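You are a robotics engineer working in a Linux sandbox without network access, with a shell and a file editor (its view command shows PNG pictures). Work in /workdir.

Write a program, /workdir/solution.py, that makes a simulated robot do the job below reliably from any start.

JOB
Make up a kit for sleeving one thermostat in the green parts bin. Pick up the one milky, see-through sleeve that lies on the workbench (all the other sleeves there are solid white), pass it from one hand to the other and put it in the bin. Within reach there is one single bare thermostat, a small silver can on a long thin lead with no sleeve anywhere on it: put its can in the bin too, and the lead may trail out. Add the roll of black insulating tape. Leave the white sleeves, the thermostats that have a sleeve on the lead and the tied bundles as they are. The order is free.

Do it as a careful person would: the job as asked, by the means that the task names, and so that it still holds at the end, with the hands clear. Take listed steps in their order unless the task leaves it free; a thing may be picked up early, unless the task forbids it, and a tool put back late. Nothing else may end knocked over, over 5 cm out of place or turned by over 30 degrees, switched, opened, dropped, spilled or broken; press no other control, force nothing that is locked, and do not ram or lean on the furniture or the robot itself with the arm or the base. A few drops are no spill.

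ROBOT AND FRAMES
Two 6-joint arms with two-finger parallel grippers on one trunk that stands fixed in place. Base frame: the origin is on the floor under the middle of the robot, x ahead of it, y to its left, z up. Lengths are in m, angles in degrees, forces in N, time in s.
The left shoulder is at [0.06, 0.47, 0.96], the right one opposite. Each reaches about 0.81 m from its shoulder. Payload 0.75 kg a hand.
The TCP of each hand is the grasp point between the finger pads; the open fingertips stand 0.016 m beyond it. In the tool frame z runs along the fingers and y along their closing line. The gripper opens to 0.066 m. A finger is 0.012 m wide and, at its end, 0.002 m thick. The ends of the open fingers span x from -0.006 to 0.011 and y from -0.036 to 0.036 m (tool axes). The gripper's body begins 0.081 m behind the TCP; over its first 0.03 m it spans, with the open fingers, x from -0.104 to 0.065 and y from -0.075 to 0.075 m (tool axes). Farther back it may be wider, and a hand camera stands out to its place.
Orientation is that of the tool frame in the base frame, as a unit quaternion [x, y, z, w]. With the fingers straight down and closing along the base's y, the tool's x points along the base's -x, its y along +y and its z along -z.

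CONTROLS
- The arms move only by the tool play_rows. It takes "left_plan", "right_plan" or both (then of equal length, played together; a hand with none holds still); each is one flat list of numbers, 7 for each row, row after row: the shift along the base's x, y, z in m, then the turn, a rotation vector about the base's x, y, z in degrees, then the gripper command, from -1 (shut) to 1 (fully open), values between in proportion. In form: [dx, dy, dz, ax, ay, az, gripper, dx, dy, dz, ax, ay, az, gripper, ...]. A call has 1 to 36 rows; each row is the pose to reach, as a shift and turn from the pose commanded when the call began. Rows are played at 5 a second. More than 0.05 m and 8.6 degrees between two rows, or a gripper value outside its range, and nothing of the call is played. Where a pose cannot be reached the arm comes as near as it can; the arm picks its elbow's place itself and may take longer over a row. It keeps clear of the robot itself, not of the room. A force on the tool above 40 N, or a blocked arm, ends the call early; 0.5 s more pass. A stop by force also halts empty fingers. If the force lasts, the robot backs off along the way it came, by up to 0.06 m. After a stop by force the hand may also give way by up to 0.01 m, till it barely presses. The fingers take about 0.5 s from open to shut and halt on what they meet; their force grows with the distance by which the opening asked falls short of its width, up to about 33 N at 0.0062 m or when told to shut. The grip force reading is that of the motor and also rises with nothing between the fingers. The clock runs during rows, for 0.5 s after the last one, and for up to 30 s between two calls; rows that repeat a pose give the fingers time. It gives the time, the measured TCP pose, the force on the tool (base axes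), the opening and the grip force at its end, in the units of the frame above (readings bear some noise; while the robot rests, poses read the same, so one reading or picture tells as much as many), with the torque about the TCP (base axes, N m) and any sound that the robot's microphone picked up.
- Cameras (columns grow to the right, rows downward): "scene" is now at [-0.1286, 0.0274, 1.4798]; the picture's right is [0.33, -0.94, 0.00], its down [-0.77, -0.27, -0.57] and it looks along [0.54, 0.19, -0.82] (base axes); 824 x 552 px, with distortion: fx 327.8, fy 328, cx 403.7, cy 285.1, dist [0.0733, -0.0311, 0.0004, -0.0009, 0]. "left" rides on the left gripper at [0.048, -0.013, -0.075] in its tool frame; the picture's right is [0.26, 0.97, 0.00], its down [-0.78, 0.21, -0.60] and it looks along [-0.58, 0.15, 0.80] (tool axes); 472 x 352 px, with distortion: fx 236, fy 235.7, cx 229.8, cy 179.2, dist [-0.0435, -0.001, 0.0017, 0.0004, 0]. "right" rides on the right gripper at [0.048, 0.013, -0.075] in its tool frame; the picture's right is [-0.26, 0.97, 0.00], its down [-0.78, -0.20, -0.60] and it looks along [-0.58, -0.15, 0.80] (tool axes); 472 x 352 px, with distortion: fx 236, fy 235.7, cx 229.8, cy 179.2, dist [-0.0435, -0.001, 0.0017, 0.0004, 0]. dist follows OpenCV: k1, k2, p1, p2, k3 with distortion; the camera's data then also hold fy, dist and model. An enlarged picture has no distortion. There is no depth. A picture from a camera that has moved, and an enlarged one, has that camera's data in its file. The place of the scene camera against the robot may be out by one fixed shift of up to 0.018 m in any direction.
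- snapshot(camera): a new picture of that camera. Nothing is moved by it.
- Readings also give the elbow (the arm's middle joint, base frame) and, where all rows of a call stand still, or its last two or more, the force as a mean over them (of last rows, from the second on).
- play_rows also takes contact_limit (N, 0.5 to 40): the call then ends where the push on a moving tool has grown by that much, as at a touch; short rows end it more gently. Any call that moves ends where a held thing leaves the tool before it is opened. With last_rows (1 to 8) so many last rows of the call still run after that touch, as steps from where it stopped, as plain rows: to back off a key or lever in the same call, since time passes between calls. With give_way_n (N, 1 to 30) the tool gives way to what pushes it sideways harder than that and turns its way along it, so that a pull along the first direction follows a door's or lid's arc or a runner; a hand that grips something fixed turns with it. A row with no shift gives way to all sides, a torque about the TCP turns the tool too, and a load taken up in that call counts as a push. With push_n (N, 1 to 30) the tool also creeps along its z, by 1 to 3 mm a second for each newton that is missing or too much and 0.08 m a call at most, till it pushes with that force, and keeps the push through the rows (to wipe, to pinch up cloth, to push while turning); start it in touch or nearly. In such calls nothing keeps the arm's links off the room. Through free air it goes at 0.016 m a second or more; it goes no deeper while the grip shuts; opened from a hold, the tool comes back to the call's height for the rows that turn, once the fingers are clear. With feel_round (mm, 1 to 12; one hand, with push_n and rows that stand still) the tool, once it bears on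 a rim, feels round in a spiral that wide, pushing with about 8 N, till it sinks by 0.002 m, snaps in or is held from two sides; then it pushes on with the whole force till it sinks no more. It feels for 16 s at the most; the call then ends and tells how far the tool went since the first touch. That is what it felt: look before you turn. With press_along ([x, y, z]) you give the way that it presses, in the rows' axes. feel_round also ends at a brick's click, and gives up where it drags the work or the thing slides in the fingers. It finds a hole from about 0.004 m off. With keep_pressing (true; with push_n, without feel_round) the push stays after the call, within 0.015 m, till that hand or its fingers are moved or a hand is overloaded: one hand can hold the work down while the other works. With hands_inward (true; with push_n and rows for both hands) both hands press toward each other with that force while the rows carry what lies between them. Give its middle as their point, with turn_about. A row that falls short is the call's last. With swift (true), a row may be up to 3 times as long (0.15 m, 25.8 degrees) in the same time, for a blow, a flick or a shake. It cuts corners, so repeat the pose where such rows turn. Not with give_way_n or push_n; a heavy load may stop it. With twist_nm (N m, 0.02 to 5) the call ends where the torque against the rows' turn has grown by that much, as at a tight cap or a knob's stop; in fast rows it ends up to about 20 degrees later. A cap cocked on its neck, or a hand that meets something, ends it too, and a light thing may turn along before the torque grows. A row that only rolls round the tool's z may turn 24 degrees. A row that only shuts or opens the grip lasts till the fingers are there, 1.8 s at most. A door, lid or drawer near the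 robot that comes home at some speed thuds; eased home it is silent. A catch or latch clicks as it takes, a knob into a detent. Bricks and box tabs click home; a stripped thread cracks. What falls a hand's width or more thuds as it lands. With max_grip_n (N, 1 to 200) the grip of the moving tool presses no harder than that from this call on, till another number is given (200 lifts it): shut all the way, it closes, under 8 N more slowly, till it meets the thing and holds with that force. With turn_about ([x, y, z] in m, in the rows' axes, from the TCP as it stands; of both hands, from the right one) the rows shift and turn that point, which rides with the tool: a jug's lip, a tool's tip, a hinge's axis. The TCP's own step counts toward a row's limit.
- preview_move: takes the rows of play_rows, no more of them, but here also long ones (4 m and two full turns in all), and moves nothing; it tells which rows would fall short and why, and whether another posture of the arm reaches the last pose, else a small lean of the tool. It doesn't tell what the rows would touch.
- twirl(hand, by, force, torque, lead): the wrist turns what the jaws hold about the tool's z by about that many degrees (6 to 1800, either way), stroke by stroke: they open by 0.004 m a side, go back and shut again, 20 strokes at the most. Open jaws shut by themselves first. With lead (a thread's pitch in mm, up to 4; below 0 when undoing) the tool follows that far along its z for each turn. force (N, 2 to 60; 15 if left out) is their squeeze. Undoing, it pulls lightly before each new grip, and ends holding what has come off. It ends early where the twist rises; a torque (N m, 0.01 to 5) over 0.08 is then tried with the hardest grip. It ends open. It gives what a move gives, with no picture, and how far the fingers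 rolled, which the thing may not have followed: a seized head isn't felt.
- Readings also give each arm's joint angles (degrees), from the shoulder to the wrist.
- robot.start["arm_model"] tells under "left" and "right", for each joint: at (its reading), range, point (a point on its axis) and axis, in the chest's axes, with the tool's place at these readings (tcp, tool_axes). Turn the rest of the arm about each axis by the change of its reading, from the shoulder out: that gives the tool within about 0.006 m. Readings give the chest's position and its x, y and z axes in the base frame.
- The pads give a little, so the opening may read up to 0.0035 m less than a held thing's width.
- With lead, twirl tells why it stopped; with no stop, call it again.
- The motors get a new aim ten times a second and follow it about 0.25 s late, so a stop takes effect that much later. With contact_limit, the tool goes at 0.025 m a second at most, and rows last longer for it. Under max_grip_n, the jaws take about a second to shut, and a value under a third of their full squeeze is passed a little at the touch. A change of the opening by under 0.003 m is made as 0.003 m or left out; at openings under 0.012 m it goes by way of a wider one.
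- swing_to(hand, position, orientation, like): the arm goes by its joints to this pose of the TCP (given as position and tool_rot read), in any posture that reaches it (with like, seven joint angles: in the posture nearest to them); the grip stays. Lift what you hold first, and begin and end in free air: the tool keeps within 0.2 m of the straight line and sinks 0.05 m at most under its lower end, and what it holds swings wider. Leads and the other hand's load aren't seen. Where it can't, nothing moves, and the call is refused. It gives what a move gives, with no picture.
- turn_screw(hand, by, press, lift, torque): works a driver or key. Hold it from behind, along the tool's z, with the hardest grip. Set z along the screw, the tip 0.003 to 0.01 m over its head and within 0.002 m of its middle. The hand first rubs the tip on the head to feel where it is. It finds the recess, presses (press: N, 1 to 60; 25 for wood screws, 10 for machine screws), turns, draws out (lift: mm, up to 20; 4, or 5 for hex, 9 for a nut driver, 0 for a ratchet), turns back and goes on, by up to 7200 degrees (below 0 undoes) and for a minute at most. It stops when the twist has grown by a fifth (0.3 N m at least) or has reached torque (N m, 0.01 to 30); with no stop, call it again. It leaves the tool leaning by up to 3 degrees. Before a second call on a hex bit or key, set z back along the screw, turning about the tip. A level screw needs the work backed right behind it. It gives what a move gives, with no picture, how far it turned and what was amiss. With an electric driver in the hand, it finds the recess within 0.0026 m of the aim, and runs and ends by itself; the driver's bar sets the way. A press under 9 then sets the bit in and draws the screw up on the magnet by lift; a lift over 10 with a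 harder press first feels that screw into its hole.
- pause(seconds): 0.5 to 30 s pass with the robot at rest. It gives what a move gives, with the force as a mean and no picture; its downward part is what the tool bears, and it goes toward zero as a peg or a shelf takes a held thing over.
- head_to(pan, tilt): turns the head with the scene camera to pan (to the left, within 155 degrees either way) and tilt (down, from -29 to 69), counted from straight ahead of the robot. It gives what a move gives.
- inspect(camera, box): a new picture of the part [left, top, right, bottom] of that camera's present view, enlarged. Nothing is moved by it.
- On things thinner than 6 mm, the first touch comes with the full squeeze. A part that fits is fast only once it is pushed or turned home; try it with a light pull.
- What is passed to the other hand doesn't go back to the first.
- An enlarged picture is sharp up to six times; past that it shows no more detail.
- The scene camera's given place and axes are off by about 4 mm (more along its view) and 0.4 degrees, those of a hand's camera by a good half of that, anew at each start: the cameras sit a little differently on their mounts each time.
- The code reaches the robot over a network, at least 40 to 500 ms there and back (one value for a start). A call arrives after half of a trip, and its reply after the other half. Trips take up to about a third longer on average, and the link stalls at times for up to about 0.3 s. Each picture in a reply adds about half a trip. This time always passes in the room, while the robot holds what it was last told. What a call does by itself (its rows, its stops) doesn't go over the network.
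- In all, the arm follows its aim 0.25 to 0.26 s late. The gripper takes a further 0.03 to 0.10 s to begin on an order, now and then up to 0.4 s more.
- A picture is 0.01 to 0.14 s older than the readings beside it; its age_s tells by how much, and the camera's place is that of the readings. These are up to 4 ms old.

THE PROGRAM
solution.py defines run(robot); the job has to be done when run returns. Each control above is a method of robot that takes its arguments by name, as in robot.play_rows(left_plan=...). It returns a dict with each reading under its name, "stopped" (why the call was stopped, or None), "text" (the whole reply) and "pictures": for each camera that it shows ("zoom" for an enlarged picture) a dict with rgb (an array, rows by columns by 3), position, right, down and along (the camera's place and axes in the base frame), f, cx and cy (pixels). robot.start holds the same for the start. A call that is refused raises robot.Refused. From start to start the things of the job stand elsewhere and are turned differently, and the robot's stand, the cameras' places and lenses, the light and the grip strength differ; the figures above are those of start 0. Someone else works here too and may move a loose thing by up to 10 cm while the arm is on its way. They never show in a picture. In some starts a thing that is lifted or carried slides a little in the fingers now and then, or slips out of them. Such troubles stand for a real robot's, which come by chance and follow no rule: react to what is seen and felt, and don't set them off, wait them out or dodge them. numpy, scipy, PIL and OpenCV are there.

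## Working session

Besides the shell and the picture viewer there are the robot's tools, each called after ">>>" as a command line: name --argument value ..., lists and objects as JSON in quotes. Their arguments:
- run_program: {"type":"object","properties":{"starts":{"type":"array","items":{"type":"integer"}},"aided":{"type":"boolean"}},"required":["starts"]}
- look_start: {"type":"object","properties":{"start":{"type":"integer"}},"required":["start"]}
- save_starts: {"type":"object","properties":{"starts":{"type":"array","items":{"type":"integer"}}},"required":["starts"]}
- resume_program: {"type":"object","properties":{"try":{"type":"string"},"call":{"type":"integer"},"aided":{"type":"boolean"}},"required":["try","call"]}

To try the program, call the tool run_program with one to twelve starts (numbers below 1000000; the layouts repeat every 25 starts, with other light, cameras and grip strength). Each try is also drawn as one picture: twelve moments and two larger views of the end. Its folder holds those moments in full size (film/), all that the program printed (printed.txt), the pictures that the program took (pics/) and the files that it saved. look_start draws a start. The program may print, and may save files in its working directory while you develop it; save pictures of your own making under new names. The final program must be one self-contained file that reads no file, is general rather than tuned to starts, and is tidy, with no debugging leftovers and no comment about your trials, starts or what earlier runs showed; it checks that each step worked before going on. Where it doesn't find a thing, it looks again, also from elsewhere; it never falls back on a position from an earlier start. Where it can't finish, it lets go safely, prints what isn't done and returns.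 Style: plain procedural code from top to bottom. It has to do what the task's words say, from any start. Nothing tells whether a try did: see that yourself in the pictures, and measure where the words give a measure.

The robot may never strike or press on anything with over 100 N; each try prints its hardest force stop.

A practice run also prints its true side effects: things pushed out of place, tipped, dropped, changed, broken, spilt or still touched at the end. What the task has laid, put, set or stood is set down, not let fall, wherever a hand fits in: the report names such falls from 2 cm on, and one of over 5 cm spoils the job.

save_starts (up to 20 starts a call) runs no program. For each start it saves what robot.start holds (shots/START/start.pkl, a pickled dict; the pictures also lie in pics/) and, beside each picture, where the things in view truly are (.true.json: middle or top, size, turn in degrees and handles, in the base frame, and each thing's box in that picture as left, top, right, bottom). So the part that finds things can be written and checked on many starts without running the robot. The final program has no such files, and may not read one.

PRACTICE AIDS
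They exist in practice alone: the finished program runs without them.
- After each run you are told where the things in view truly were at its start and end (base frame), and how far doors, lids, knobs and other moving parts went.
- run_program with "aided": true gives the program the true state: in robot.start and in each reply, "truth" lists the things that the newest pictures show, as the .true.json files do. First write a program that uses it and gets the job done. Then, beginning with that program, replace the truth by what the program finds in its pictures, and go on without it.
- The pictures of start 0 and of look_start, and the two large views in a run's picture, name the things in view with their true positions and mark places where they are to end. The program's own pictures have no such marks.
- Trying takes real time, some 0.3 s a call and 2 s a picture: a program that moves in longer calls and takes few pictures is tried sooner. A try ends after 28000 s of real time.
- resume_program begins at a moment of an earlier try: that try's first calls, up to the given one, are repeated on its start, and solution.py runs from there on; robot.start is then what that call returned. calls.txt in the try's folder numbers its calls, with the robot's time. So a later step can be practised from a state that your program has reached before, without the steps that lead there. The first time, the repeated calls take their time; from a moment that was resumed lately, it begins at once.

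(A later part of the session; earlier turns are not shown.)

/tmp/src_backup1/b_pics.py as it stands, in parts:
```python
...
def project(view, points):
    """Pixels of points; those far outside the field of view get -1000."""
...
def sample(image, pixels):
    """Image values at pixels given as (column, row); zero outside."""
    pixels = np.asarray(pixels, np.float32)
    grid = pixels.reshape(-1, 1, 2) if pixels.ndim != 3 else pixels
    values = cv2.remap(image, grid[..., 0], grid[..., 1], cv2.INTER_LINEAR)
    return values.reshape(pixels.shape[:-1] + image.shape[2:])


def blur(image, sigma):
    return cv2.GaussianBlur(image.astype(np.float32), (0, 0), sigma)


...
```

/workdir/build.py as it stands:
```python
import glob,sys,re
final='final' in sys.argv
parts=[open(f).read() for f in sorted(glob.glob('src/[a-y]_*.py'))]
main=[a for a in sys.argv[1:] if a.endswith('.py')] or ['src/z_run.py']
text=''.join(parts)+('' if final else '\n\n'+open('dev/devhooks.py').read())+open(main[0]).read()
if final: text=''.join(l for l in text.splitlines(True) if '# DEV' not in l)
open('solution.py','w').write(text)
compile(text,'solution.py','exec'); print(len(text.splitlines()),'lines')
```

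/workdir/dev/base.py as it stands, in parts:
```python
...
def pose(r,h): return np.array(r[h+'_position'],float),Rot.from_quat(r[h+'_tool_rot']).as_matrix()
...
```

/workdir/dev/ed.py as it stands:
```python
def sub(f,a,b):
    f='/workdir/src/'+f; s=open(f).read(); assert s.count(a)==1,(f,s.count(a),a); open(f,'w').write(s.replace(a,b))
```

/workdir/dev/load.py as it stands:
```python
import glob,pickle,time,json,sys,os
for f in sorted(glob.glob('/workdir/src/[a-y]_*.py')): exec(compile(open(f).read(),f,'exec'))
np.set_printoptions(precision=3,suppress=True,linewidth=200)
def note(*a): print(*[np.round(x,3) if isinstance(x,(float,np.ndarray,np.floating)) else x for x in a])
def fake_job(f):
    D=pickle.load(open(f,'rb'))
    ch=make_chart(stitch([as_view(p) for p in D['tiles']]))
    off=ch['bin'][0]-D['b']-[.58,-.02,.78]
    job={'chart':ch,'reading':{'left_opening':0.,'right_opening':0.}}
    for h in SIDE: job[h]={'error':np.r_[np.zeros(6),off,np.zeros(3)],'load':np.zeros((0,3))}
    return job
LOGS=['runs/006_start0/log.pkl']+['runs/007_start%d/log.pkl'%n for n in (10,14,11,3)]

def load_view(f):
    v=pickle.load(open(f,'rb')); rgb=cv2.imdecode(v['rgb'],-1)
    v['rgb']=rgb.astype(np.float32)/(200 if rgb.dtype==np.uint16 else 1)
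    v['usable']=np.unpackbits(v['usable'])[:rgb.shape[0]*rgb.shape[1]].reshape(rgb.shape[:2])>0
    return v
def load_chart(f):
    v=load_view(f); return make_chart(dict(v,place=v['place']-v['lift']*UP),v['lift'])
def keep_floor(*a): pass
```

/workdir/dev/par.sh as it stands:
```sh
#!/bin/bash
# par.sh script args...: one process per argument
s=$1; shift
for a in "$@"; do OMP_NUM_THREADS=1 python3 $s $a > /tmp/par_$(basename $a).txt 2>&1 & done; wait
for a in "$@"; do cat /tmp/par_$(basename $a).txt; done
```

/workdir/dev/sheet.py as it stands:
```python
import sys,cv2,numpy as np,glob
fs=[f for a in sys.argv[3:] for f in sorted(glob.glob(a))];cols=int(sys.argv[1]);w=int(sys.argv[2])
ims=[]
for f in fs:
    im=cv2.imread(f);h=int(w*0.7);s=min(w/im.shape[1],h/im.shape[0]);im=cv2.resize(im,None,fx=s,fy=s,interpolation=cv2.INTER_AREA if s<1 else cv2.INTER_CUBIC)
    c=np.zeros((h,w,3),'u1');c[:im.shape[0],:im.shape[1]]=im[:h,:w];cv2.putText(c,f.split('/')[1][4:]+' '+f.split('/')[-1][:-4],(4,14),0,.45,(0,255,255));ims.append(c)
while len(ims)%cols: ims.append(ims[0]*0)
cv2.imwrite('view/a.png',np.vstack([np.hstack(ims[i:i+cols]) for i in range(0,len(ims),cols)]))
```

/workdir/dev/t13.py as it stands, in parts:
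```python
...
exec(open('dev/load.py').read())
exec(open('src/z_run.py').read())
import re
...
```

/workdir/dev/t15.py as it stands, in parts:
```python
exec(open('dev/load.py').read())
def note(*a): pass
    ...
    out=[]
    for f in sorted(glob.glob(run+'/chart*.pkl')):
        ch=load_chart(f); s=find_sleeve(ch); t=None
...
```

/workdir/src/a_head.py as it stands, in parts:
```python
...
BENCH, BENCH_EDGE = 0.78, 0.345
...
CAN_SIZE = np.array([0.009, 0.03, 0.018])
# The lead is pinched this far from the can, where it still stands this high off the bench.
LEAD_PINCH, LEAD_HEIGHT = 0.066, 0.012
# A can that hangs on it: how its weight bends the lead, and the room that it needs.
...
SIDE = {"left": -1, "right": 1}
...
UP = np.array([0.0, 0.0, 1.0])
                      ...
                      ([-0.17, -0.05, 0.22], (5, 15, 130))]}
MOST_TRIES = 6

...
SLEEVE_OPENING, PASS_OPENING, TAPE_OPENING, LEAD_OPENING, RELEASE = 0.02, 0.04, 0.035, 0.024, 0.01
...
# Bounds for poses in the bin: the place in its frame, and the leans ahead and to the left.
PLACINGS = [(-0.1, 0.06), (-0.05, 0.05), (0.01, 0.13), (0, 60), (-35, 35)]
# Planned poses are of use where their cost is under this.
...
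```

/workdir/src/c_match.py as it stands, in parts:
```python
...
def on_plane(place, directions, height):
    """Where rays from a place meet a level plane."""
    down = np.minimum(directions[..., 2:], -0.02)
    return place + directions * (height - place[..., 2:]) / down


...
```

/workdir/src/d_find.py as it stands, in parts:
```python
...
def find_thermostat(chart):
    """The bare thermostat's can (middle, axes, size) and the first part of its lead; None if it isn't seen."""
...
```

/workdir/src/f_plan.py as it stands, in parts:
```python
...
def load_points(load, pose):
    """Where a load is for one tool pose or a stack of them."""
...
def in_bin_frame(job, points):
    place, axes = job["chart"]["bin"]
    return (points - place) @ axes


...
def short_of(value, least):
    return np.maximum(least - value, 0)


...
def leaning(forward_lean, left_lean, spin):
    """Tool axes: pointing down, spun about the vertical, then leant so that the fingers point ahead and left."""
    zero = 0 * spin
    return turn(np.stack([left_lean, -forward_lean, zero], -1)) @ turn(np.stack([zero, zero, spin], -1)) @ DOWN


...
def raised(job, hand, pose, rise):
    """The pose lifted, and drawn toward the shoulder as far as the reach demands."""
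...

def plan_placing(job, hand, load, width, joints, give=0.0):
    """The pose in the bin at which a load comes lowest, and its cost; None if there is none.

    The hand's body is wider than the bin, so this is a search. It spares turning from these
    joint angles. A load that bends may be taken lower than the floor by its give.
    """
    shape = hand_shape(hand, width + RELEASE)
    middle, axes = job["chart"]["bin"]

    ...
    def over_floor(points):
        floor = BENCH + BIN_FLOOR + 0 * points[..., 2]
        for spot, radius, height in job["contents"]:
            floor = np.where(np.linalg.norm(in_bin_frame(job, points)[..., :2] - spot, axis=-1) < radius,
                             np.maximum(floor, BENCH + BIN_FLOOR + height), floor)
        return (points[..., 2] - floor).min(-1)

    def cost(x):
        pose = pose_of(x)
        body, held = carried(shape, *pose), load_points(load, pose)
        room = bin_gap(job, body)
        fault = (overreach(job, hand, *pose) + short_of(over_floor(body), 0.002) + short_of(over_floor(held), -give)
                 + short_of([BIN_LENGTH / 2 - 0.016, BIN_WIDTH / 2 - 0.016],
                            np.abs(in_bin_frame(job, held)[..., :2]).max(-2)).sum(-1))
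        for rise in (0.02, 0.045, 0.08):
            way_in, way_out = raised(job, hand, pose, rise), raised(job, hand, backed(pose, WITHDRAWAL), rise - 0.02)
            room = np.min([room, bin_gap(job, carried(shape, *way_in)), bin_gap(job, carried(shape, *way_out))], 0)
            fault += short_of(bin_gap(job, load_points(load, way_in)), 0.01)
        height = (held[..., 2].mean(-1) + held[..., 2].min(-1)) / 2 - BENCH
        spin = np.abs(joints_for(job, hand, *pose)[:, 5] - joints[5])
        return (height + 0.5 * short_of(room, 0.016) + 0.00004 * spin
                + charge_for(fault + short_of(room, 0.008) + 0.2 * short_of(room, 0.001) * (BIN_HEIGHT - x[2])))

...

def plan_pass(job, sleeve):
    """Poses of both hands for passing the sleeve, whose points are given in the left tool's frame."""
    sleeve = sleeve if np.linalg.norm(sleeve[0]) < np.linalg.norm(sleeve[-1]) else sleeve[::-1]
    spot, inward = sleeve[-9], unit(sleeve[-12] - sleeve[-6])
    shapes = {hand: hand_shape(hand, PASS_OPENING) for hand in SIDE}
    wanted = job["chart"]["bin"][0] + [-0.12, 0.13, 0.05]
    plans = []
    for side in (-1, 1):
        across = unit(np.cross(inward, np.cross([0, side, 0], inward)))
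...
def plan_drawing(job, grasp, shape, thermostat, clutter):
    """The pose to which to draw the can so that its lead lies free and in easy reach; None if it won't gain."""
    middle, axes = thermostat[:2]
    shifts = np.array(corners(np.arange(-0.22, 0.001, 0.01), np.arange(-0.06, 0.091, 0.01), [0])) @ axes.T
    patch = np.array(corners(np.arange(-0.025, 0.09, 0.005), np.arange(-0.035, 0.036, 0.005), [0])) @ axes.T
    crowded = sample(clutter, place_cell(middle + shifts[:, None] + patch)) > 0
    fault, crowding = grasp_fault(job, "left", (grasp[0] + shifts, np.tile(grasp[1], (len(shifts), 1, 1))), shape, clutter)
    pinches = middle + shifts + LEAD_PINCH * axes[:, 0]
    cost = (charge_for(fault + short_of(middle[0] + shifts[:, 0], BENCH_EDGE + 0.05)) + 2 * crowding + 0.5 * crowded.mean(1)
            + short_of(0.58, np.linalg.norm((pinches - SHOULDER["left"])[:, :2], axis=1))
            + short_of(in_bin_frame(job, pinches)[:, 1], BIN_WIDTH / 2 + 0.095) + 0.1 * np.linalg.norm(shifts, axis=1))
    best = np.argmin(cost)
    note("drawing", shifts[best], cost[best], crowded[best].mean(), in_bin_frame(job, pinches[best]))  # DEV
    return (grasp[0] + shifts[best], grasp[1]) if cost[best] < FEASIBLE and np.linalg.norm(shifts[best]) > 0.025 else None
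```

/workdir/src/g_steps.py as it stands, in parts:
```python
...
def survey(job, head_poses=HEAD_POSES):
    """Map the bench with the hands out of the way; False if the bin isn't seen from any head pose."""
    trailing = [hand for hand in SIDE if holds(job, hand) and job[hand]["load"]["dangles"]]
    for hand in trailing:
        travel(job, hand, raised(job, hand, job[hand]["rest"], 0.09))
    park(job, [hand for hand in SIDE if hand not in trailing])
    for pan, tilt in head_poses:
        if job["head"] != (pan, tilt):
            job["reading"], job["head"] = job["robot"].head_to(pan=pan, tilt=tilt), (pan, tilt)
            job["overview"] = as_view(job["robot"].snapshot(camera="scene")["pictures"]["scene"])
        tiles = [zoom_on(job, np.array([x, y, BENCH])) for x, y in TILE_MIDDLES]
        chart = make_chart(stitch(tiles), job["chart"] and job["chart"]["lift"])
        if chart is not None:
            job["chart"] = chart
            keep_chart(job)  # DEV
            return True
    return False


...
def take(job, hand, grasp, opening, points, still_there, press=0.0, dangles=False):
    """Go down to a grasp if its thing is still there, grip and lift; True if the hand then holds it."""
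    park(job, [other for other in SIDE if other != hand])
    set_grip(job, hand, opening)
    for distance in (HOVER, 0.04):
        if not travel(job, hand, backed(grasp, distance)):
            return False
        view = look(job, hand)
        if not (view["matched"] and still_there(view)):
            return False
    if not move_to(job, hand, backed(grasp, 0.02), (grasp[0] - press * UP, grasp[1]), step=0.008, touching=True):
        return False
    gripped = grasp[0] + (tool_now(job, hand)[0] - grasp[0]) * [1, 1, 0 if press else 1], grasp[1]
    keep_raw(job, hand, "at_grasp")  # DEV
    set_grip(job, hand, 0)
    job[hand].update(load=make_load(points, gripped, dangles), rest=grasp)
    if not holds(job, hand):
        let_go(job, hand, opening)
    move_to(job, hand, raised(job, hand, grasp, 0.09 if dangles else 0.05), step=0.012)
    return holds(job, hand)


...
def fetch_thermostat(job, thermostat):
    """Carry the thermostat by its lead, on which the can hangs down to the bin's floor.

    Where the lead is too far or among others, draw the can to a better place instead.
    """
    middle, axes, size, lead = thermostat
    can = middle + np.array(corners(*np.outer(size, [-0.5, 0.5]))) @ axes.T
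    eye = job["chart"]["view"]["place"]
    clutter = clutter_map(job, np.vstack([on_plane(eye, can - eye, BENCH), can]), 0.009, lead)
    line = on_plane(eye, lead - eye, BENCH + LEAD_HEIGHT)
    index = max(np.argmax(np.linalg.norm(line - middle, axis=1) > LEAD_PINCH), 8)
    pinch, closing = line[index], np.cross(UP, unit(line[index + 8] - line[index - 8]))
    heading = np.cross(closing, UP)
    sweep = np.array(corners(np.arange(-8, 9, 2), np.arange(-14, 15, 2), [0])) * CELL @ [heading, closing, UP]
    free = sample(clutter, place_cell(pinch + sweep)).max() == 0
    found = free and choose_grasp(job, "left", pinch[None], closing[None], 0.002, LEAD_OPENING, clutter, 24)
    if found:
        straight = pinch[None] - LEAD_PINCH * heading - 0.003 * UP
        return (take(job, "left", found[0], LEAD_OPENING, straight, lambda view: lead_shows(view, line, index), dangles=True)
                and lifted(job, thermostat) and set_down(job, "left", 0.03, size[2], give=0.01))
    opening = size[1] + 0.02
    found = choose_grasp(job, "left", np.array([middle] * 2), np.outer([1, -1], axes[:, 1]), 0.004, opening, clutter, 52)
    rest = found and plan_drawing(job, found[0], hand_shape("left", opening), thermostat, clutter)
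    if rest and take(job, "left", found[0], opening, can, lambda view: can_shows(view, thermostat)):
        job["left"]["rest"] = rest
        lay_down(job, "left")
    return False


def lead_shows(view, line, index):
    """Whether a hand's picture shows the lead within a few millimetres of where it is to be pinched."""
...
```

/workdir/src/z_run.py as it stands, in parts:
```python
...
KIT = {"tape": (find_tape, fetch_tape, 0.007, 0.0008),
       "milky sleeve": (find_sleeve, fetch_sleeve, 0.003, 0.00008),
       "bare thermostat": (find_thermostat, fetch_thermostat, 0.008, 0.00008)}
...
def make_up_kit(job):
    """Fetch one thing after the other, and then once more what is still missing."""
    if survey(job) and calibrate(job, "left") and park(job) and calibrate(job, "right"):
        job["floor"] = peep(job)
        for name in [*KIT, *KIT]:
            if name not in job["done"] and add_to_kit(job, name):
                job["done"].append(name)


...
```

```bash
cd /workdir && grep -n "milky sleeve 0" -A62 runs/021_start26/notes.txt | grep -v "^.*travel" | tail -36 | cut -c1-200; ls runs/021_start26/*.jpg | sed -n 20,36p; python3 dev/sheet.py 3 520 runs/021_start26/look2[3-9]*.jpg runs/021_start26/look3[0-1]*.jpg
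```

```text
95-look left True [ 1.8 -0.7  0.2] [-0.256 -0.03   0.322] [1.3 2.2 1.3] 34/77 239/239
96-   -> look21 [0.476 0.108 0.85 ]
97-grip right 161.4 0.04 0.04 0 None
99-move right 173 [-0.2  0.5 -1.6] [ 0.091 -0.239 -0.454] 0.04 False F 20
100-look right True [3.  0.4 1.5] [0.167 0.322 0.376] [0.5 2.7 1.3] 121/185 66/66
101-   -> look22 [0.43  0.033 0.918]
102-move right 175.5 [ 0.7  1.  -0.2] [-0.003 -0.13  -0.277] 0.04 False F 22
103-move right 177.3 [ 0.428 -0.872 -0.528] [ 0.062 -0.284 -0.098] 0.04 False F 24
104-grip right 178.8 0 0.0035 33.2 None
105-grip left 180.6 0.04 0.0405 0 None
106-move left 182.7 [ 1.2  0.6 -0.3] [-0.075 -0.412  0.341] 0.0405 False F 8
107-move left 191.3 [-1.2 -0.8  1.8] [ 0.229  0.573 -0.344] 0.0405 False F 11
108-placing right 0.02382 [-63.4  -3.1  60.4  18.8   6.7  47.7] low -7 mean 30
110-move right 204 [-1.5 -0.3  1. ] [-0.392  0.483  0.348] 0.0032 False F 9
111-look right True [-0.8 -1.1 -0.2] [-0.177  0.178  0.061] [2.3 1.4 2.5] 158/262 144/144
112-   -> look24 [ 0.4 -0.1  1. ]
114-move right 206.1 [-0.  -1.5 -0.5] [-0.375  0.095  0.155] 0.0032 False F 9
115-look right True [-1.6  0.3 -0.1] [ 0.103 -0.028 -0.265] [1.6 0.9 1.9] 125/324 111/111
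116-   -> look25 [ 0.506 -0.057  0.988]
117-move right 210.8 [1.7 0.3 3.3] [ 0.424 -0.371 -0.026] 0.0032 True F 10
118-grip right 212.7 0.0152 0.0154 0.1 None
119-move right 217.9 [-0.2  1.6 -0.7] [0.216 0.027 0.091] 0.0154 False F 32
120-move right 223.6 [-0.4 -1.2  1.2] [ 0.115 -0.     0.229] 0.0154 False F 13
121-chart -> 28 [ 0.598 -0.024  0.78 ] -0.1129 0.001874
122-grip right 226.5 0.066 0.0656 0 None
124-move right 237.8 [2.  0.  0.2] [ 0.77  -0.071 -0.01 ] 0.0656 False F 34
125-look right True [0.  1.  0.2] [-0.014 -0.126  0.001] [1.9 0.5 0.6] 238/353 290/290
126-   -> look29 [ 0.524 -0.04   0.973]
127-area 323 True
128-===== bare thermostat 0 237.8
129-[0.655 0.159 0.78 ] around 0.03 282 thin 0.89 share 0.69 score 151
130-grasp left [  0 -24 -12] 0.4371 0.04402 0
131-grasp left [  0 -16   0] 0.003544 0 0
132-drawing [-0.153  0.009  0.   ] 0.0153 0 [-0.055  0.176  0.009]
133-move right 248.4 [-0.6  1.4  0.2] [-0.458 -0.115  0.115] 0.0656 False F 13
134-grip left 249.8 0.05 0.0505 0.1 None
runs/021_start26/look20_at_grasp.jpg
runs/021_start26/look21.jpg
runs/021_start26/look22.jpg
runs/021_start26/look23_pass.jpg
runs/021_start26/look24.jpg
runs/021_start26/look25.jpg
runs/021_start26/look26_in_bin.jpg
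runs/021_start26/look27_out.jpg
runs/021_start26/look28_chart.jpg
runs/021_start26/look29.jpg
runs/021_start26/look30_floor.jpg
runs/021_start26/look31_floor.jpg
runs/021_start26/look32.jpg
runs/021_start26/look33.jpg
runs/021_start26/look34_at_grasp.jpg
runs/021_start26/look35_chart.jpg
runs/021_start26/look36.jpg
```

View /workdir/view/a.png

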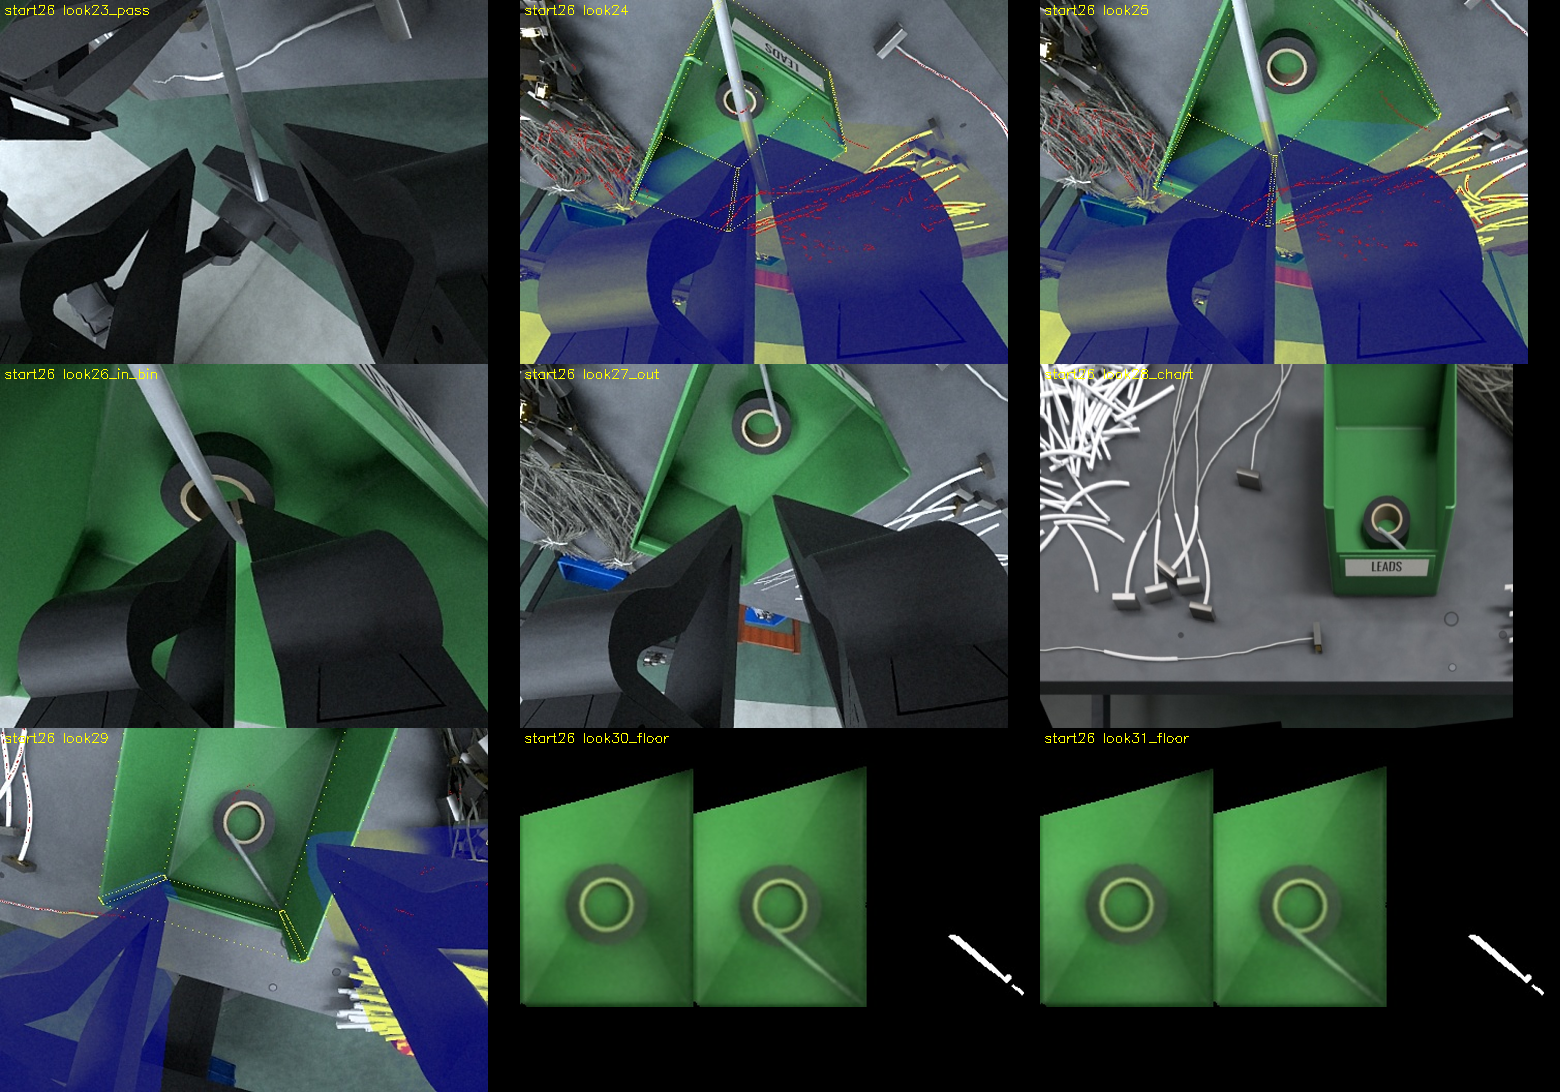

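```bash
cd /workdir && fs=""; for r in runs/021_start* runs/020_start1[2678]; do b=$(ls $r/look*_pass.jpg | tail -1); n=$(basename $b | cut -c5-6); n2=$(printf "%02d" $((10#$n+2))); n3=$(printf "%02d" $((10#$n+3))); fs="$fs $r/look$n2.jpg $(ls $r/look${n3}*.jpg)"; done; python3 dev/sheet.py 6 330 $fs
```

```text
(no output)
```

View /workdir/view/a.png

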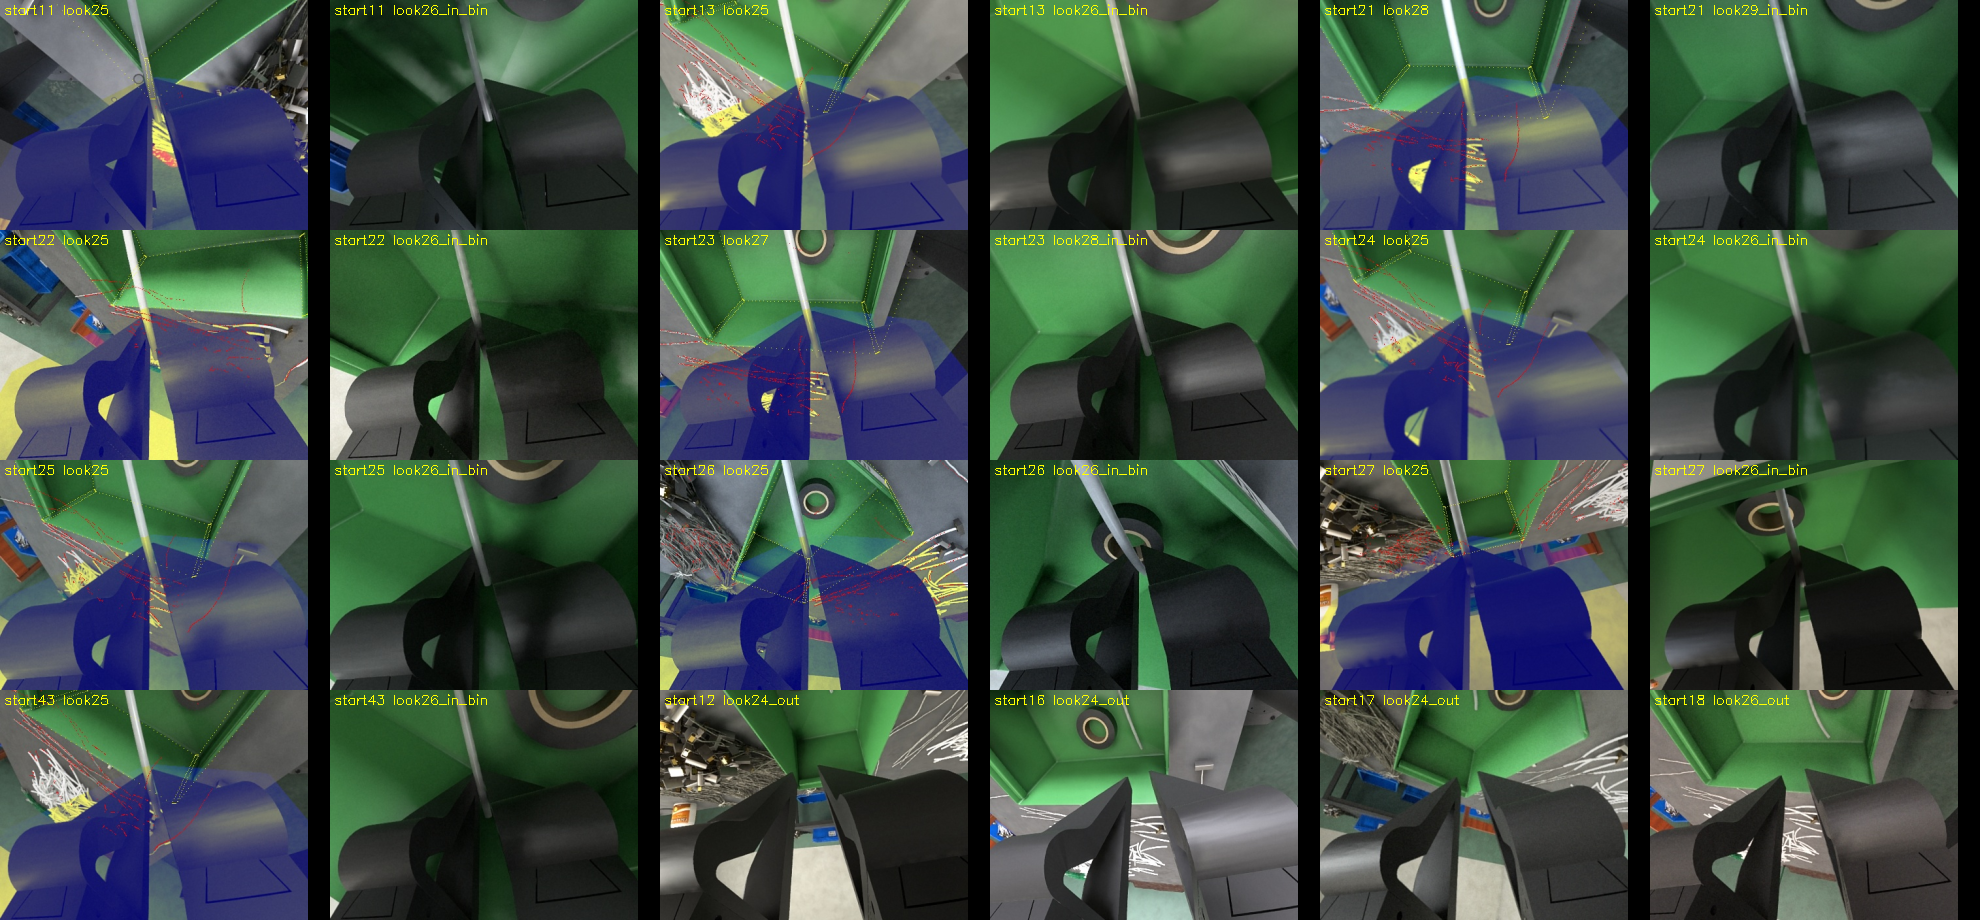

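```bash
cd /workdir && for r in runs/02[01]_start*; do awk -v r=$r '/=====/{name=$2} name=="milky" && /placing right/{p=$0} name=="milky" && /^move right/ && /True F/ {print r, p, "|", $0}' $r/notes.txt | cut -c1-200; done; echo; for r in runs/021_start*; do awk -v r=$r '/=====/{name=$2} name=="tape" && /placing/{p=$0} name=="tape" && /^move/ && /True F/ {l=$0} name=="milky" && !d {d=1; print r, p, "|", l}' $r/notes.txt | cut -c1-200; done
```

```text
runs/020_start11 placing right 0.0162 [-54.   24.4  48.2   0.7   5.5  94.7] low -7 mean 23 | move right 325.1 [1.  0.8 0.2] [ 0.145  0.075 -0.12 ] 0.0035 True F 7
runs/020_start11 placing right 0.0162 [-54.   24.4  48.2   0.7   5.5  94.7] low -7 mean 23 | move right 363 [-0.6  3.   5.2] [ 0.111 -0.111  0.608] 0.0206 True F 31
runs/021_start11 placing right 0.01238 [ -67.4  -15.    47.5    1.7   -6.  -113.8] low -7 mean 23 | move right 209.4 [ 2.6 -0.3  4. ] [ 0.176 -0.364 -0.118] 0.0034 True F 9
runs/021_start13 placing right 0.01994 [-57.2  35.6  45.1  16.2  17.2 128. ] low -4 mean 22 | move right 197.9 [3.  0.6 7.5] [ 0.291 -0.394  0.11 ] 0.0034 True F 28
runs/021_start21 placing right 0.01613 [ -6.5  28.2  49.    7.8   8.1 102. ] low -7 mean 23 | move right 225.1 [0.7 3.5 5.4] [ 0.226 -0.553  0.098] 0.0034 True F 10
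runs/021_start22 placing right 0.02233 [ 1.1 40.2 56.5 33.4 19.4 86.9] low -7 mean 28 | move right 199.2 [2.1 1.6 9.8] [ 0.18  -0.904  0.136] 0.0023 True F 29
runs/021_start23 placing right 0.01641 [ -9.8  28.8  48.2   6.7   7.6 103. ] low -7 mean 23 | move right 250.5 [1.1 0.6 4.1] [ 0.437 -0.225  0.15 ] 0.0033 True F 22
runs/021_start24 placing right 0.0207 [-52.3  38.8  47.7  20.4  17.2 116.5] low -4 mean 24 | move right 194.5 [-1.5  4.1 10.9] [ 0.781 -0.627  0.114] 0.0034 True F 10
runs/021_start25 placing right 0.01875 [-52.4  36.8  44.5  21.7  14.9 113.8] low -6 mean 21 | move right 201.6 [1.1 0.5 3.4] [ 0.071 -0.221  0.376] 0.0035 True F 7
runs/021_start26 placing right 0.02382 [-63.4  -3.1  60.4  18.8   6.7  47.7] low -7 mean 30 | move right 210.8 [1.7 0.3 3.3] [ 0.424 -0.371 -0.026] 0.0032 True F 10
runs/021_start27 placing right 0.02879 [-73.5  -7.5  77.2  39.9   5.1   4.9] low -7 mean 40 | move right 219.2 [2.3 1.4 8.8] [ 0.356 -0.927  0.169] 0.0015 True F 12
runs/021_start43 placing right 0.02311 [-55.8  37.4  47.9  18.   18.9 128.7] low -0 mean 26 | move right 222.3 [1.6 1.2 6.4] [ 0.555 -0.253  0.057] 0.0035 True F 32

runs/021_start11 placing right 0.01345 [-12.2  28.2  26.6  10.9  17.4  59.8] low 0 mean 10 | move right 103 [2.6 1.  6.5] [ 0.41  -0.687 -0.128] 0.0134 True F 22
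runs/021_start13 placing left 0.03394 [ -46.1  -35.8   63.    32.2  -21.2 -132.6] low 10 mean 36 | move left 97.5 [ 0.9 -0.7  6.2] [-0.365 -0.324  0.088] 0.0138 True F 10
runs/021_start21 placing left 0.03277 [ -38.5  -32.1   62.8   37.   -17.6 -127.5] low 9 mean 36 | move left 121.2 [-0.5 -1.1  2.1] [ 0.145 -0.251 -0.064] 0.0127 True F 33
runs/021_start22 placing left 0.03473 [ -46.5  -32.9   64.5   36.5  -17.2 -124.3] low 11 mean 38 | move left 97 [ 0.901  0.187 -0.094] [0.054 0.121 0.076] 0.0126 True F 28
runs/021_start23 placing left 0.03647 [ -40.5  -34.3   66.2   38.   -19.6 -128.8] low 12 mean 40 | move left 135.9 [ 1.9  2.8 -0.1] [ 0.169 -0.021  0.734] 0.0135 True F 32
runs/021_start24 placing left 0.03412 [-47.3  -6.1  59.8  32.5  -9.7 -53.5] low 14 mean 39 | move left 94.4 [-0.3 -0.7  1.5] [-0.178 -0.229  0.063] 0.0127 True F 17
runs/021_start25 placing left 0.03746 [-54.1  -3.7  62.   29.2 -13.5 -52.4] low 17 mean 42 | move left 97.7 [-1.3 -0.4  1.7] [-0.116 -0.17   0.253] 0.0133 True F 5
runs/021_start26 placing left 0.03874 [-45.3   2.5  64.4  36.3  -8.  -50.8] low 18 mean 44 | move left 97.2 [1.4 2.5 1. ] [ 0.388 -0.196  0.3  ] 0.0135 True F 14
runs/021_start27 placing left 0.02227 [ -41.   -31.8   48.    26.6  -12.9 -118.1] low 0 mean 24 | move left 104.9 [1.4 0.3 4.2] [-0.058 -0.393  0.148] 0.0134 True F 16
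runs/021_start43 placing left 0.03282 [-47.9  -8.2  57.6  30.8 -11.1 -51.8] low 12 mean 37 | move left 107.2 [0.8 1.2 1.9] [ 0.017 -0.104 -0.021] 0.0134 True F 31
```

```bash
cd /workdir && cp -r src dev/src_021 && cat > dev/t17.py <<'EOF'
# offline: the can's placing for several hang lengths and limits on the closing line's tilt
exec(open('dev/load.py').read())
src=open('src/f_plan.py').read()
a=src.index('def plan_placing'); b=src.index('def plan_pass')
s=src[a:b].replace("        for rise in (0.02","        fault += 0.1*short_of(TILT,np.abs(pose[1][:,2,1]))\n        for rise in (0.02")
exec(s)
for run in sys.argv[1:]:
    fs=sorted(glob.glob(run+'/chart*.pkl')); v=load_view(fs[-2]); job={'chart':load_chart(fs[-2]),'contents':[]}
    for h in SIDE: job[h]={'error':v['errors'][h],'load':None}
    print('==',run,job['chart']['bin'][0])
    for L in (0.066,0.085,0.105):
        for t in (90,10):
            TILT=np.sin(np.radians(t))
            R=leaning(np.array(-8.),np.array(0.),np.array(0.))
            load={'points':np.array([[L,0,0.008]]),'dangles':True}
            print(L,t,end=' ')
            p=plan_placing(job,'left',load,0.0,np.array([0,0,0,0,0,0.]),0.01)
            if p: print('     tilt %.0f lean %.0f'%(np.degrees(np.arcsin(p[0][1][2,1])),np.degrees(np.arccos(-p[0][1][2,2]))),in_bin_frame(job,load_points(load,p[0])).mean(0)*1000)
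EOF
dev/par.sh dev/t17.py runs/021_start11 runs/020_start17; dev/par.sh dev/t17.py runs/020_start16 runs/021_start26
```

```text
== runs/021_start11 [ 0.591 -0.11   0.78 ]
0.066 90 placing left 0.026 [-84.421 -11.206  84.713  42.167 -34.97  -84.414] low 14 mean 22
     tilt 35 lean 55 [-77.343  13.383  26.243]
0.066 10 placing left 0.246 [-68.628  13.914  62.93   33.629 -34.957 -59.044] low -10 mean -2
0.085 90 placing left 0.01 [-85.16  -10.269  83.815  40.308 -34.959 -85.687] low -3 mean 5
     tilt 34 lean 53 [-76.503  22.477   9.181]
0.085 10 placing left 0.247 [-64.545   8.597  80.58   37.67  -34.945 -54.598] low -10 mean -2
0.105 90 placing left -0.001 [-90.181 -17.764  93.291  45.54  -34.5   -86.042] low -10 mean -2
     tilt 39 lean 57 [-78.117  24.01    2.028]
0.105 10 placing left 0.016 [-67.934  -3.143 113.056  46.255 -34.948 -48.552] low 3 mean 11
     tilt 10 lean 58 [-79.933  18.405  15.019]
== runs/020_start17 [0.635 0.003 0.78 ]
0.066 90 placing left 0.007 [-61.174 -20.949  65.237  31.851 -24.422 -60.982] low -6 mean 2
     tilt 15 lean 40 [-69.531   1.925   6.242]
0.066 10 placing left 0.008 [-64.805  16.819  66.01   47.735  -4.077  -4.714] low -7 mean 1
     tilt -0 lean 48 [-83.118  18.234   4.886]
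0.085 90 placing left -0.002 [-55.95  -25.776  78.061  37.822 -23.524 -58.163] low -10 mean -2
     tilt 18 lean 45 [-66.709   2.848   2.018]
0.085 10 placing left -0.001 [-59.108 -40.427  79.429  33.169 -31.596 -56.633] low -10 mean -2
     tilt 9 lean 46 [-71.082 -16.24    2.04 ]
0.105 90 placing left -0.002 [-56.731 -32.749  97.245  39.812 -29.221 -58.133] low -10 mean -2
     tilt 16 lean 49 [-68.118  -0.818   2.007]
0.105 10 placing left -0.002 [-44.804 -14.734  97.035  34.972 -26.417 -41.623] low -10 mean -2
     tilt 3 lean 44 [-69.749   9.097   2.011]
== runs/020_start16 [ 0.568 -0.063  0.78 ]
0.066 90 placing left 0.013 [-70.275  -4.937  70.899  33.663 -21.085 -69.5  ] low 1 mean 9
     tilt 23 lean 40 [-74.818  21.985  13.21 ]
0.066 10 placing left 0.01 [-64.808   6.932  68.078  48.935 -11.219 -12.422] low -5 mean 3
     tilt -0 lean 50 [-81.659  10.401   6.616]
0.085 90 placing left -0.001 [-64.972 -38.675  79.682  32.997 -34.938 -63.021] low -10 mean -2
     tilt 12 lean 48 [-72.862 -13.599   2.052]
0.085 10 placing left -0.0 [-67.06  -34.92   79.506  30.549 -34.37  -62.134] low -10 mean -2
     tilt 10 lean 46 [-76.568  -9.643   2.122]
0.105 90 placing left -0.002 [-79.861 -17.766  91.699  41.093 -22.294 -77.354] low -10 mean -2
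     tilt 33 lean 47 [-79.521  28.901   2.023]
0.105 10 placing left -0.002 [-62.283 -34.759  97.877  33.522 -34.906 -58.8  ] low -10 mean -2
     tilt 9 lean 48 [-75.279  -5.435   2.009]
== runs/021_start26 [ 0.598 -0.024  0.78 ]
0.066 90 placing left 0.0 [-53.047 -33.192  60.742  27.116 -24.188 -57.73 ] low -10 mean -2
     tilt 9 lean 36 [-64.368 -10.938   2.005]
0.066 10 placing left 0.005 [-60.317  23.898  62.367  43.026   1.961   1.61 ] low -10 mean -2
     tilt 1 lean 43 [-81.112  23.468   2.028]
0.085 90 placing left -0.002 [-58.496 -26.262  76.214  30.334 -18.829 -57.024] low -10 mean -2
     tilt 14 lean 36 [-73.888   4.97    2.017]
0.085 10 placing left -0.002 [-54.225 -33.406  77.969  30.885 -25.498 -55.022] low -10 mean -2
     tilt 10 lean 40 [-69.171  -6.511   2.003]
0.105 90 placing left -0.002 [-55.027 -34.411  98.069  34.966 -34.075 -55.669] low -10 mean -2
     tilt 9 lean 49 [-69.462  -6.4     2.014]
0.105 10 placing left -0.002 [-59.329 -36.027  97.5    32.28  -32.549 -52.55 ] low -10 mean -2
     tilt 5 lean 46 [-77.673  -8.384   2.006]
```

```bash
cd /workdir && cat > dev/t18.py <<'EOF'
# height of the lead along its length, from the chart and the hand's views
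exec(open('dev/load.py').read())
_n=note
def note(*a): pass
for run in sys.argv[1:]:
    fs=sorted(glob.glob(run+'/chart*.pkl'))
    for cf in (fs[0],fs[-2]):
        ch=load_chart(cf); t=find_thermostat(ch)
        if t is None: continue
        n=int(cf[-6:-4]); eye=ch['view']['place']; lead=t[3][:200]
        nxt=[int(f[-6:-4]) for f in fs if int(f[-6:-4])>n]+[99]
        hs=np.arange(0,0.02,0.0005)
        tot=np.zeros((len(hs),len(lead)))
        for vf in sorted(glob.glob(run+'/view*.pkl')):
            k=int(vf[-6:-4])
            if not n<k<min(nxt[0],n+(8 if n<3 else 3)): continue
            v=load_view(vf)
            P=np.stack([on_plane(eye,lead-eye,BENCH+h) for h in hs])
            grey=v['rgb'].mean(2); ridge=blur(grey,1.5)/(cv2.medianBlur(grey.astype('u1'),31)+5.)-1
            px=project(v,P); tot+=sample(ridge,px)*sample(v['usable'].astype('f4'),px)
        d=np.linalg.norm(on_plane(eye,lead-eye,BENCH+.005)-t[0],axis=1)
        print(run[5:],n,' '.join('%d:%.0f'%(d[i]*1000,hs[tot[:,i:i+10].sum(1).argmax()]*1000) for i in range(0,min(len(lead)-10,150),12)))
EOF
dev/par.sh dev/t18.py runs/021_start11 runs/021_start13;dev/par.sh dev/t18.py runs/021_start26 runs/021_start27; dev/par.sh dev/t18.py runs/021_start22 runs/021_start21
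```

```text
021_start11 1 18:12 30:14 41:18 53:20 65:20 76:0 87:9 99:20 111:0 123:0 134:0 145:0 157:0
021_start11 28 18:0 30:0 41:0 53:0 65:0 76:0 87:0 99:0 111:0 123:0 134:0 145:0 157:0
021_start13 1 17:10 29:12 41:16 53:18 65:16 75:0 86:14 98:0 109:0 121:0 133:15 144:6 156:0
021_start13 35 15:9 26:12 38:16 50:18 62:16 72:11 84:5 95:2 107:0 119:0 131:0 143:0 154:1
021_start26 1 17:10 28:12 40:17 52:18 64:11 74:0 85:0 97:0 108:0 120:0 132:20 143:10 155:0
021_start26 35 15:8 26:12 38:16 50:18 62:16 72:10 83:5 95:0 107:0 118:0 130:0 142:0 154:0
021_start27 1 19:10 30:13 42:16 54:18 66:14 76:0 87:12 98:3 110:0 122:0 133:8 145:2 156:0
021_start27 35 14:9 25:12 37:17 49:19 61:17 71:12 82:5 93:2 105:0 117:0 129:0 141:2 152:5
021_start22 1 18:10 29:13 41:16 53:18 65:18 75:0 86:10 98:6 109:0 121:0 133:0 145:0 156:0
021_start22 35 14:8 25:12 37:16 49:18 61:16 71:10 83:5 94:1 106:0 118:0 130:0 141:0 153:3
021_start21 1 18:10 29:12 41:16 53:18 65:20 75:0 86:12 98:5 110:0 121:2 133:0 144:0 156:0
021_start21 31 18:0 29:0 41:0 53:0 65:0 75:0 86:0 98:0 110:0 121:0 133:0 144:0 156:0
```

```bash
cd /workdir && python3 - <<'EOF'
exec(open('dev/ed.py').read())
sub('a_head.py','''# The lead is pinched this far from the can, where it still stands this high off the bench.
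LEAD_PINCH, LEAD_HEIGHT = 0.066, 0.012''','''# The lead is pinched this far from the can, where it has come down to the bench.
LEAD_PINCH, LEAD_HEIGHT = 0.105, 0.002''')
sub('a_head.py','(0.01, 0.13), (0, 60), (-35, 35)]','(0.01, 0.15), (0, 60), (-45, 35)]')
sub('f_plan.py','''        for rise in (0.02, 0.045, 0.08):''','''        fault += 0.1 * short_of(0.15, np.abs(pose[1][:, 2, 1])) * load["dangles"]
        for rise in (0.02, 0.045, 0.08):''')
sub('f_plan.py','np.arange(-0.025, 0.09, 0.005)','np.arange(-0.025, LEAD_PINCH + 0.025, 0.005)')
sub('g_steps.py','closing[None], 0.002, LEAD_OPENING, clutter, 24)','closing[None], 0.0, LEAD_OPENING, clutter, 24)')
sub('g_steps.py','''        straight = pinch[None] - LEAD_PINCH * heading - 0.003 * UP''','''        straight = pinch[None] - LEAD_PINCH * heading''')
sub('g_steps.py','lead_shows(view, line, index), dangles=True)','lead_shows(view, line, index), 0.004, True)')
sub('g_steps.py','raised(job, hand, grasp, 0.09 if dangles else 0.05)','raised(job, hand, grasp, LEAD_PINCH + 0.03 if dangles else 0.05)')
sub('g_steps.py','raised(job, hand, job[hand]["rest"], 0.09))','raised(job, hand, job[hand]["rest"], LEAD_PINCH + 0.03))')
s=open('src/z_run.py').read()
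open('dev/m_thermo.py','w').write(s.replace('for name in [*KIT, *KIT]:','for name in ["bare thermostat"]:').replace('MOST_TRIES','4'))
EOF
python3 build.py dev/m_thermo.py; dev/par.sh dev/t13.py runs/021_start11 runs/020_start17;  dev/par.sh dev/t13.py runs/021_start26 runs/021_start27
```

```text
1609 lines
== runs/021_start11
tape
placing left 0.069 [-92.906  -5.145  79.877  52.639 -27.527 156.611] low 40 mean 70
placing left 0.072 [-86.543  -3.17   92.296  53.636 -25.959  -4.715] low 43 mean 74
placing right 0.013 [-27.978  35.49   29.183   6.91   19.665  63.26 ] low 0 mean 11
placing right 0.018 [ -56.147  -10.716   38.024    0.362   -5.563 -109.616] low 0 mean 22
placing right 0.013 [-27.978  35.49   29.183   6.91   19.665  63.26 ] low 0 mean 11
    at [-8.587 27.607 14.961] closing tilt 3
milky sleeve
placing right 0.016 [-51.115  24.234  46.84    1.525   4.82  102.816] low -7 mean 22
    at [-44.285  -2.309  26.108] closing tilt 3
bare thermostat
placing left 0.018 [-63.747 -14.746 112.416  41.674 -42.516 -55.203] low 6 mean 14
    at [-79.036  12.938  17.932] closing tilt 8
== runs/020_start17
tape
placing left 0.044 [-67.089  17.     77.999  48.24   -1.914 -90.038] low 21 mean 50
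placing left 0.048 [-63.883  -5.296  72.606  42.399 -13.675  80.191] low 18 mean 46
placing left 0.044 [-67.089  17.     77.999  48.24   -1.914 -90.038] low 21 mean 50
    at [-72.796  18.421  54.252] closing tilt 48
milky sleeve
placing right 0.024 [-57.759   7.767  68.407  30.279  12.548  52.302] low -7 mean 35
    at [-62.33   -9.688  39.148] closing tilt 16
bare thermostat
placing left 0.017 [-44.762 -34.352 114.306  41.854 -35.75  -50.03 ] low 9 mean 17
    at [-65.229  -5.989  21.009] closing tilt 8
== runs/021_start26
tape
placing left 0.039 [ -46.863  -35.588   67.57    36.033  -21.332 -131.229] low 14 mean 41
placing left 0.042 [-55.847 -28.561  66.474  30.878 -19.498  50.361] low 14 mean 40
placing left 0.039 [ -46.863  -35.588   67.57    36.033  -21.332 -131.229] low 14 mean 41
    at [-50.564 -26.533  45.146] closing tilt 41
milky sleeve
placing right 0.023 [-68.777  29.911  66.286  11.975  19.459  55.18 ] low -7 mean 34
    at [-80.221  14.325  37.836] closing tilt 1
bare thermostat
placing left 0.012 [ -79.59    11.722   59.871   25.095   -5.496 -180.516] low -5 mean 3
    at [ 3.645 14.928  7.292] closing tilt 5
== runs/021_start27
tape
placing left 0.025 [ -35.937  -31.624   52.314   31.445  -13.012 -118.824] low 2 mean 27
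placing left 0.033 [-49.348   0.821  54.888  28.959  -0.342 104.464] low 8 mean 31
placing left 0.025 [ -35.937  -31.624   52.314   31.445  -13.012 -118.824] low 2 mean 27
    at [-44.421 -23.254  30.948] closing tilt 34
milky sleeve
placing right 0.025 [-71.402  32.905  72.953  18.089  26.926  60.54 ] low -7 mean 38
    at [-77.675  19.857  41.776] closing tilt 2
bare thermostat
placing left 0.0 [ 45.992  -9.124  93.311  43.286 -18.101 -34.475] low -9 mean -1
    at [13.62  16.47   2.622] closing tilt 9
```

```bash
cd /workdir && python3 - <<'EOF'
exec(open('dev/ed.py').read())
sub('f_plan.py','''        fault += 0.1 * short_of(0.15, np.abs(pose[1][:, 2, 1])) * load["dangles"]
''','''        if load["dangles"]:
            fault += 0.1 * short_of(0.15, np.abs(pose[1][:, 2, 1])) + 0.001 * short_of(65, np.abs(x[5]))
''')
EOF
python3 build.py dev/m_thermo.py
```

```text
1610 lines
```

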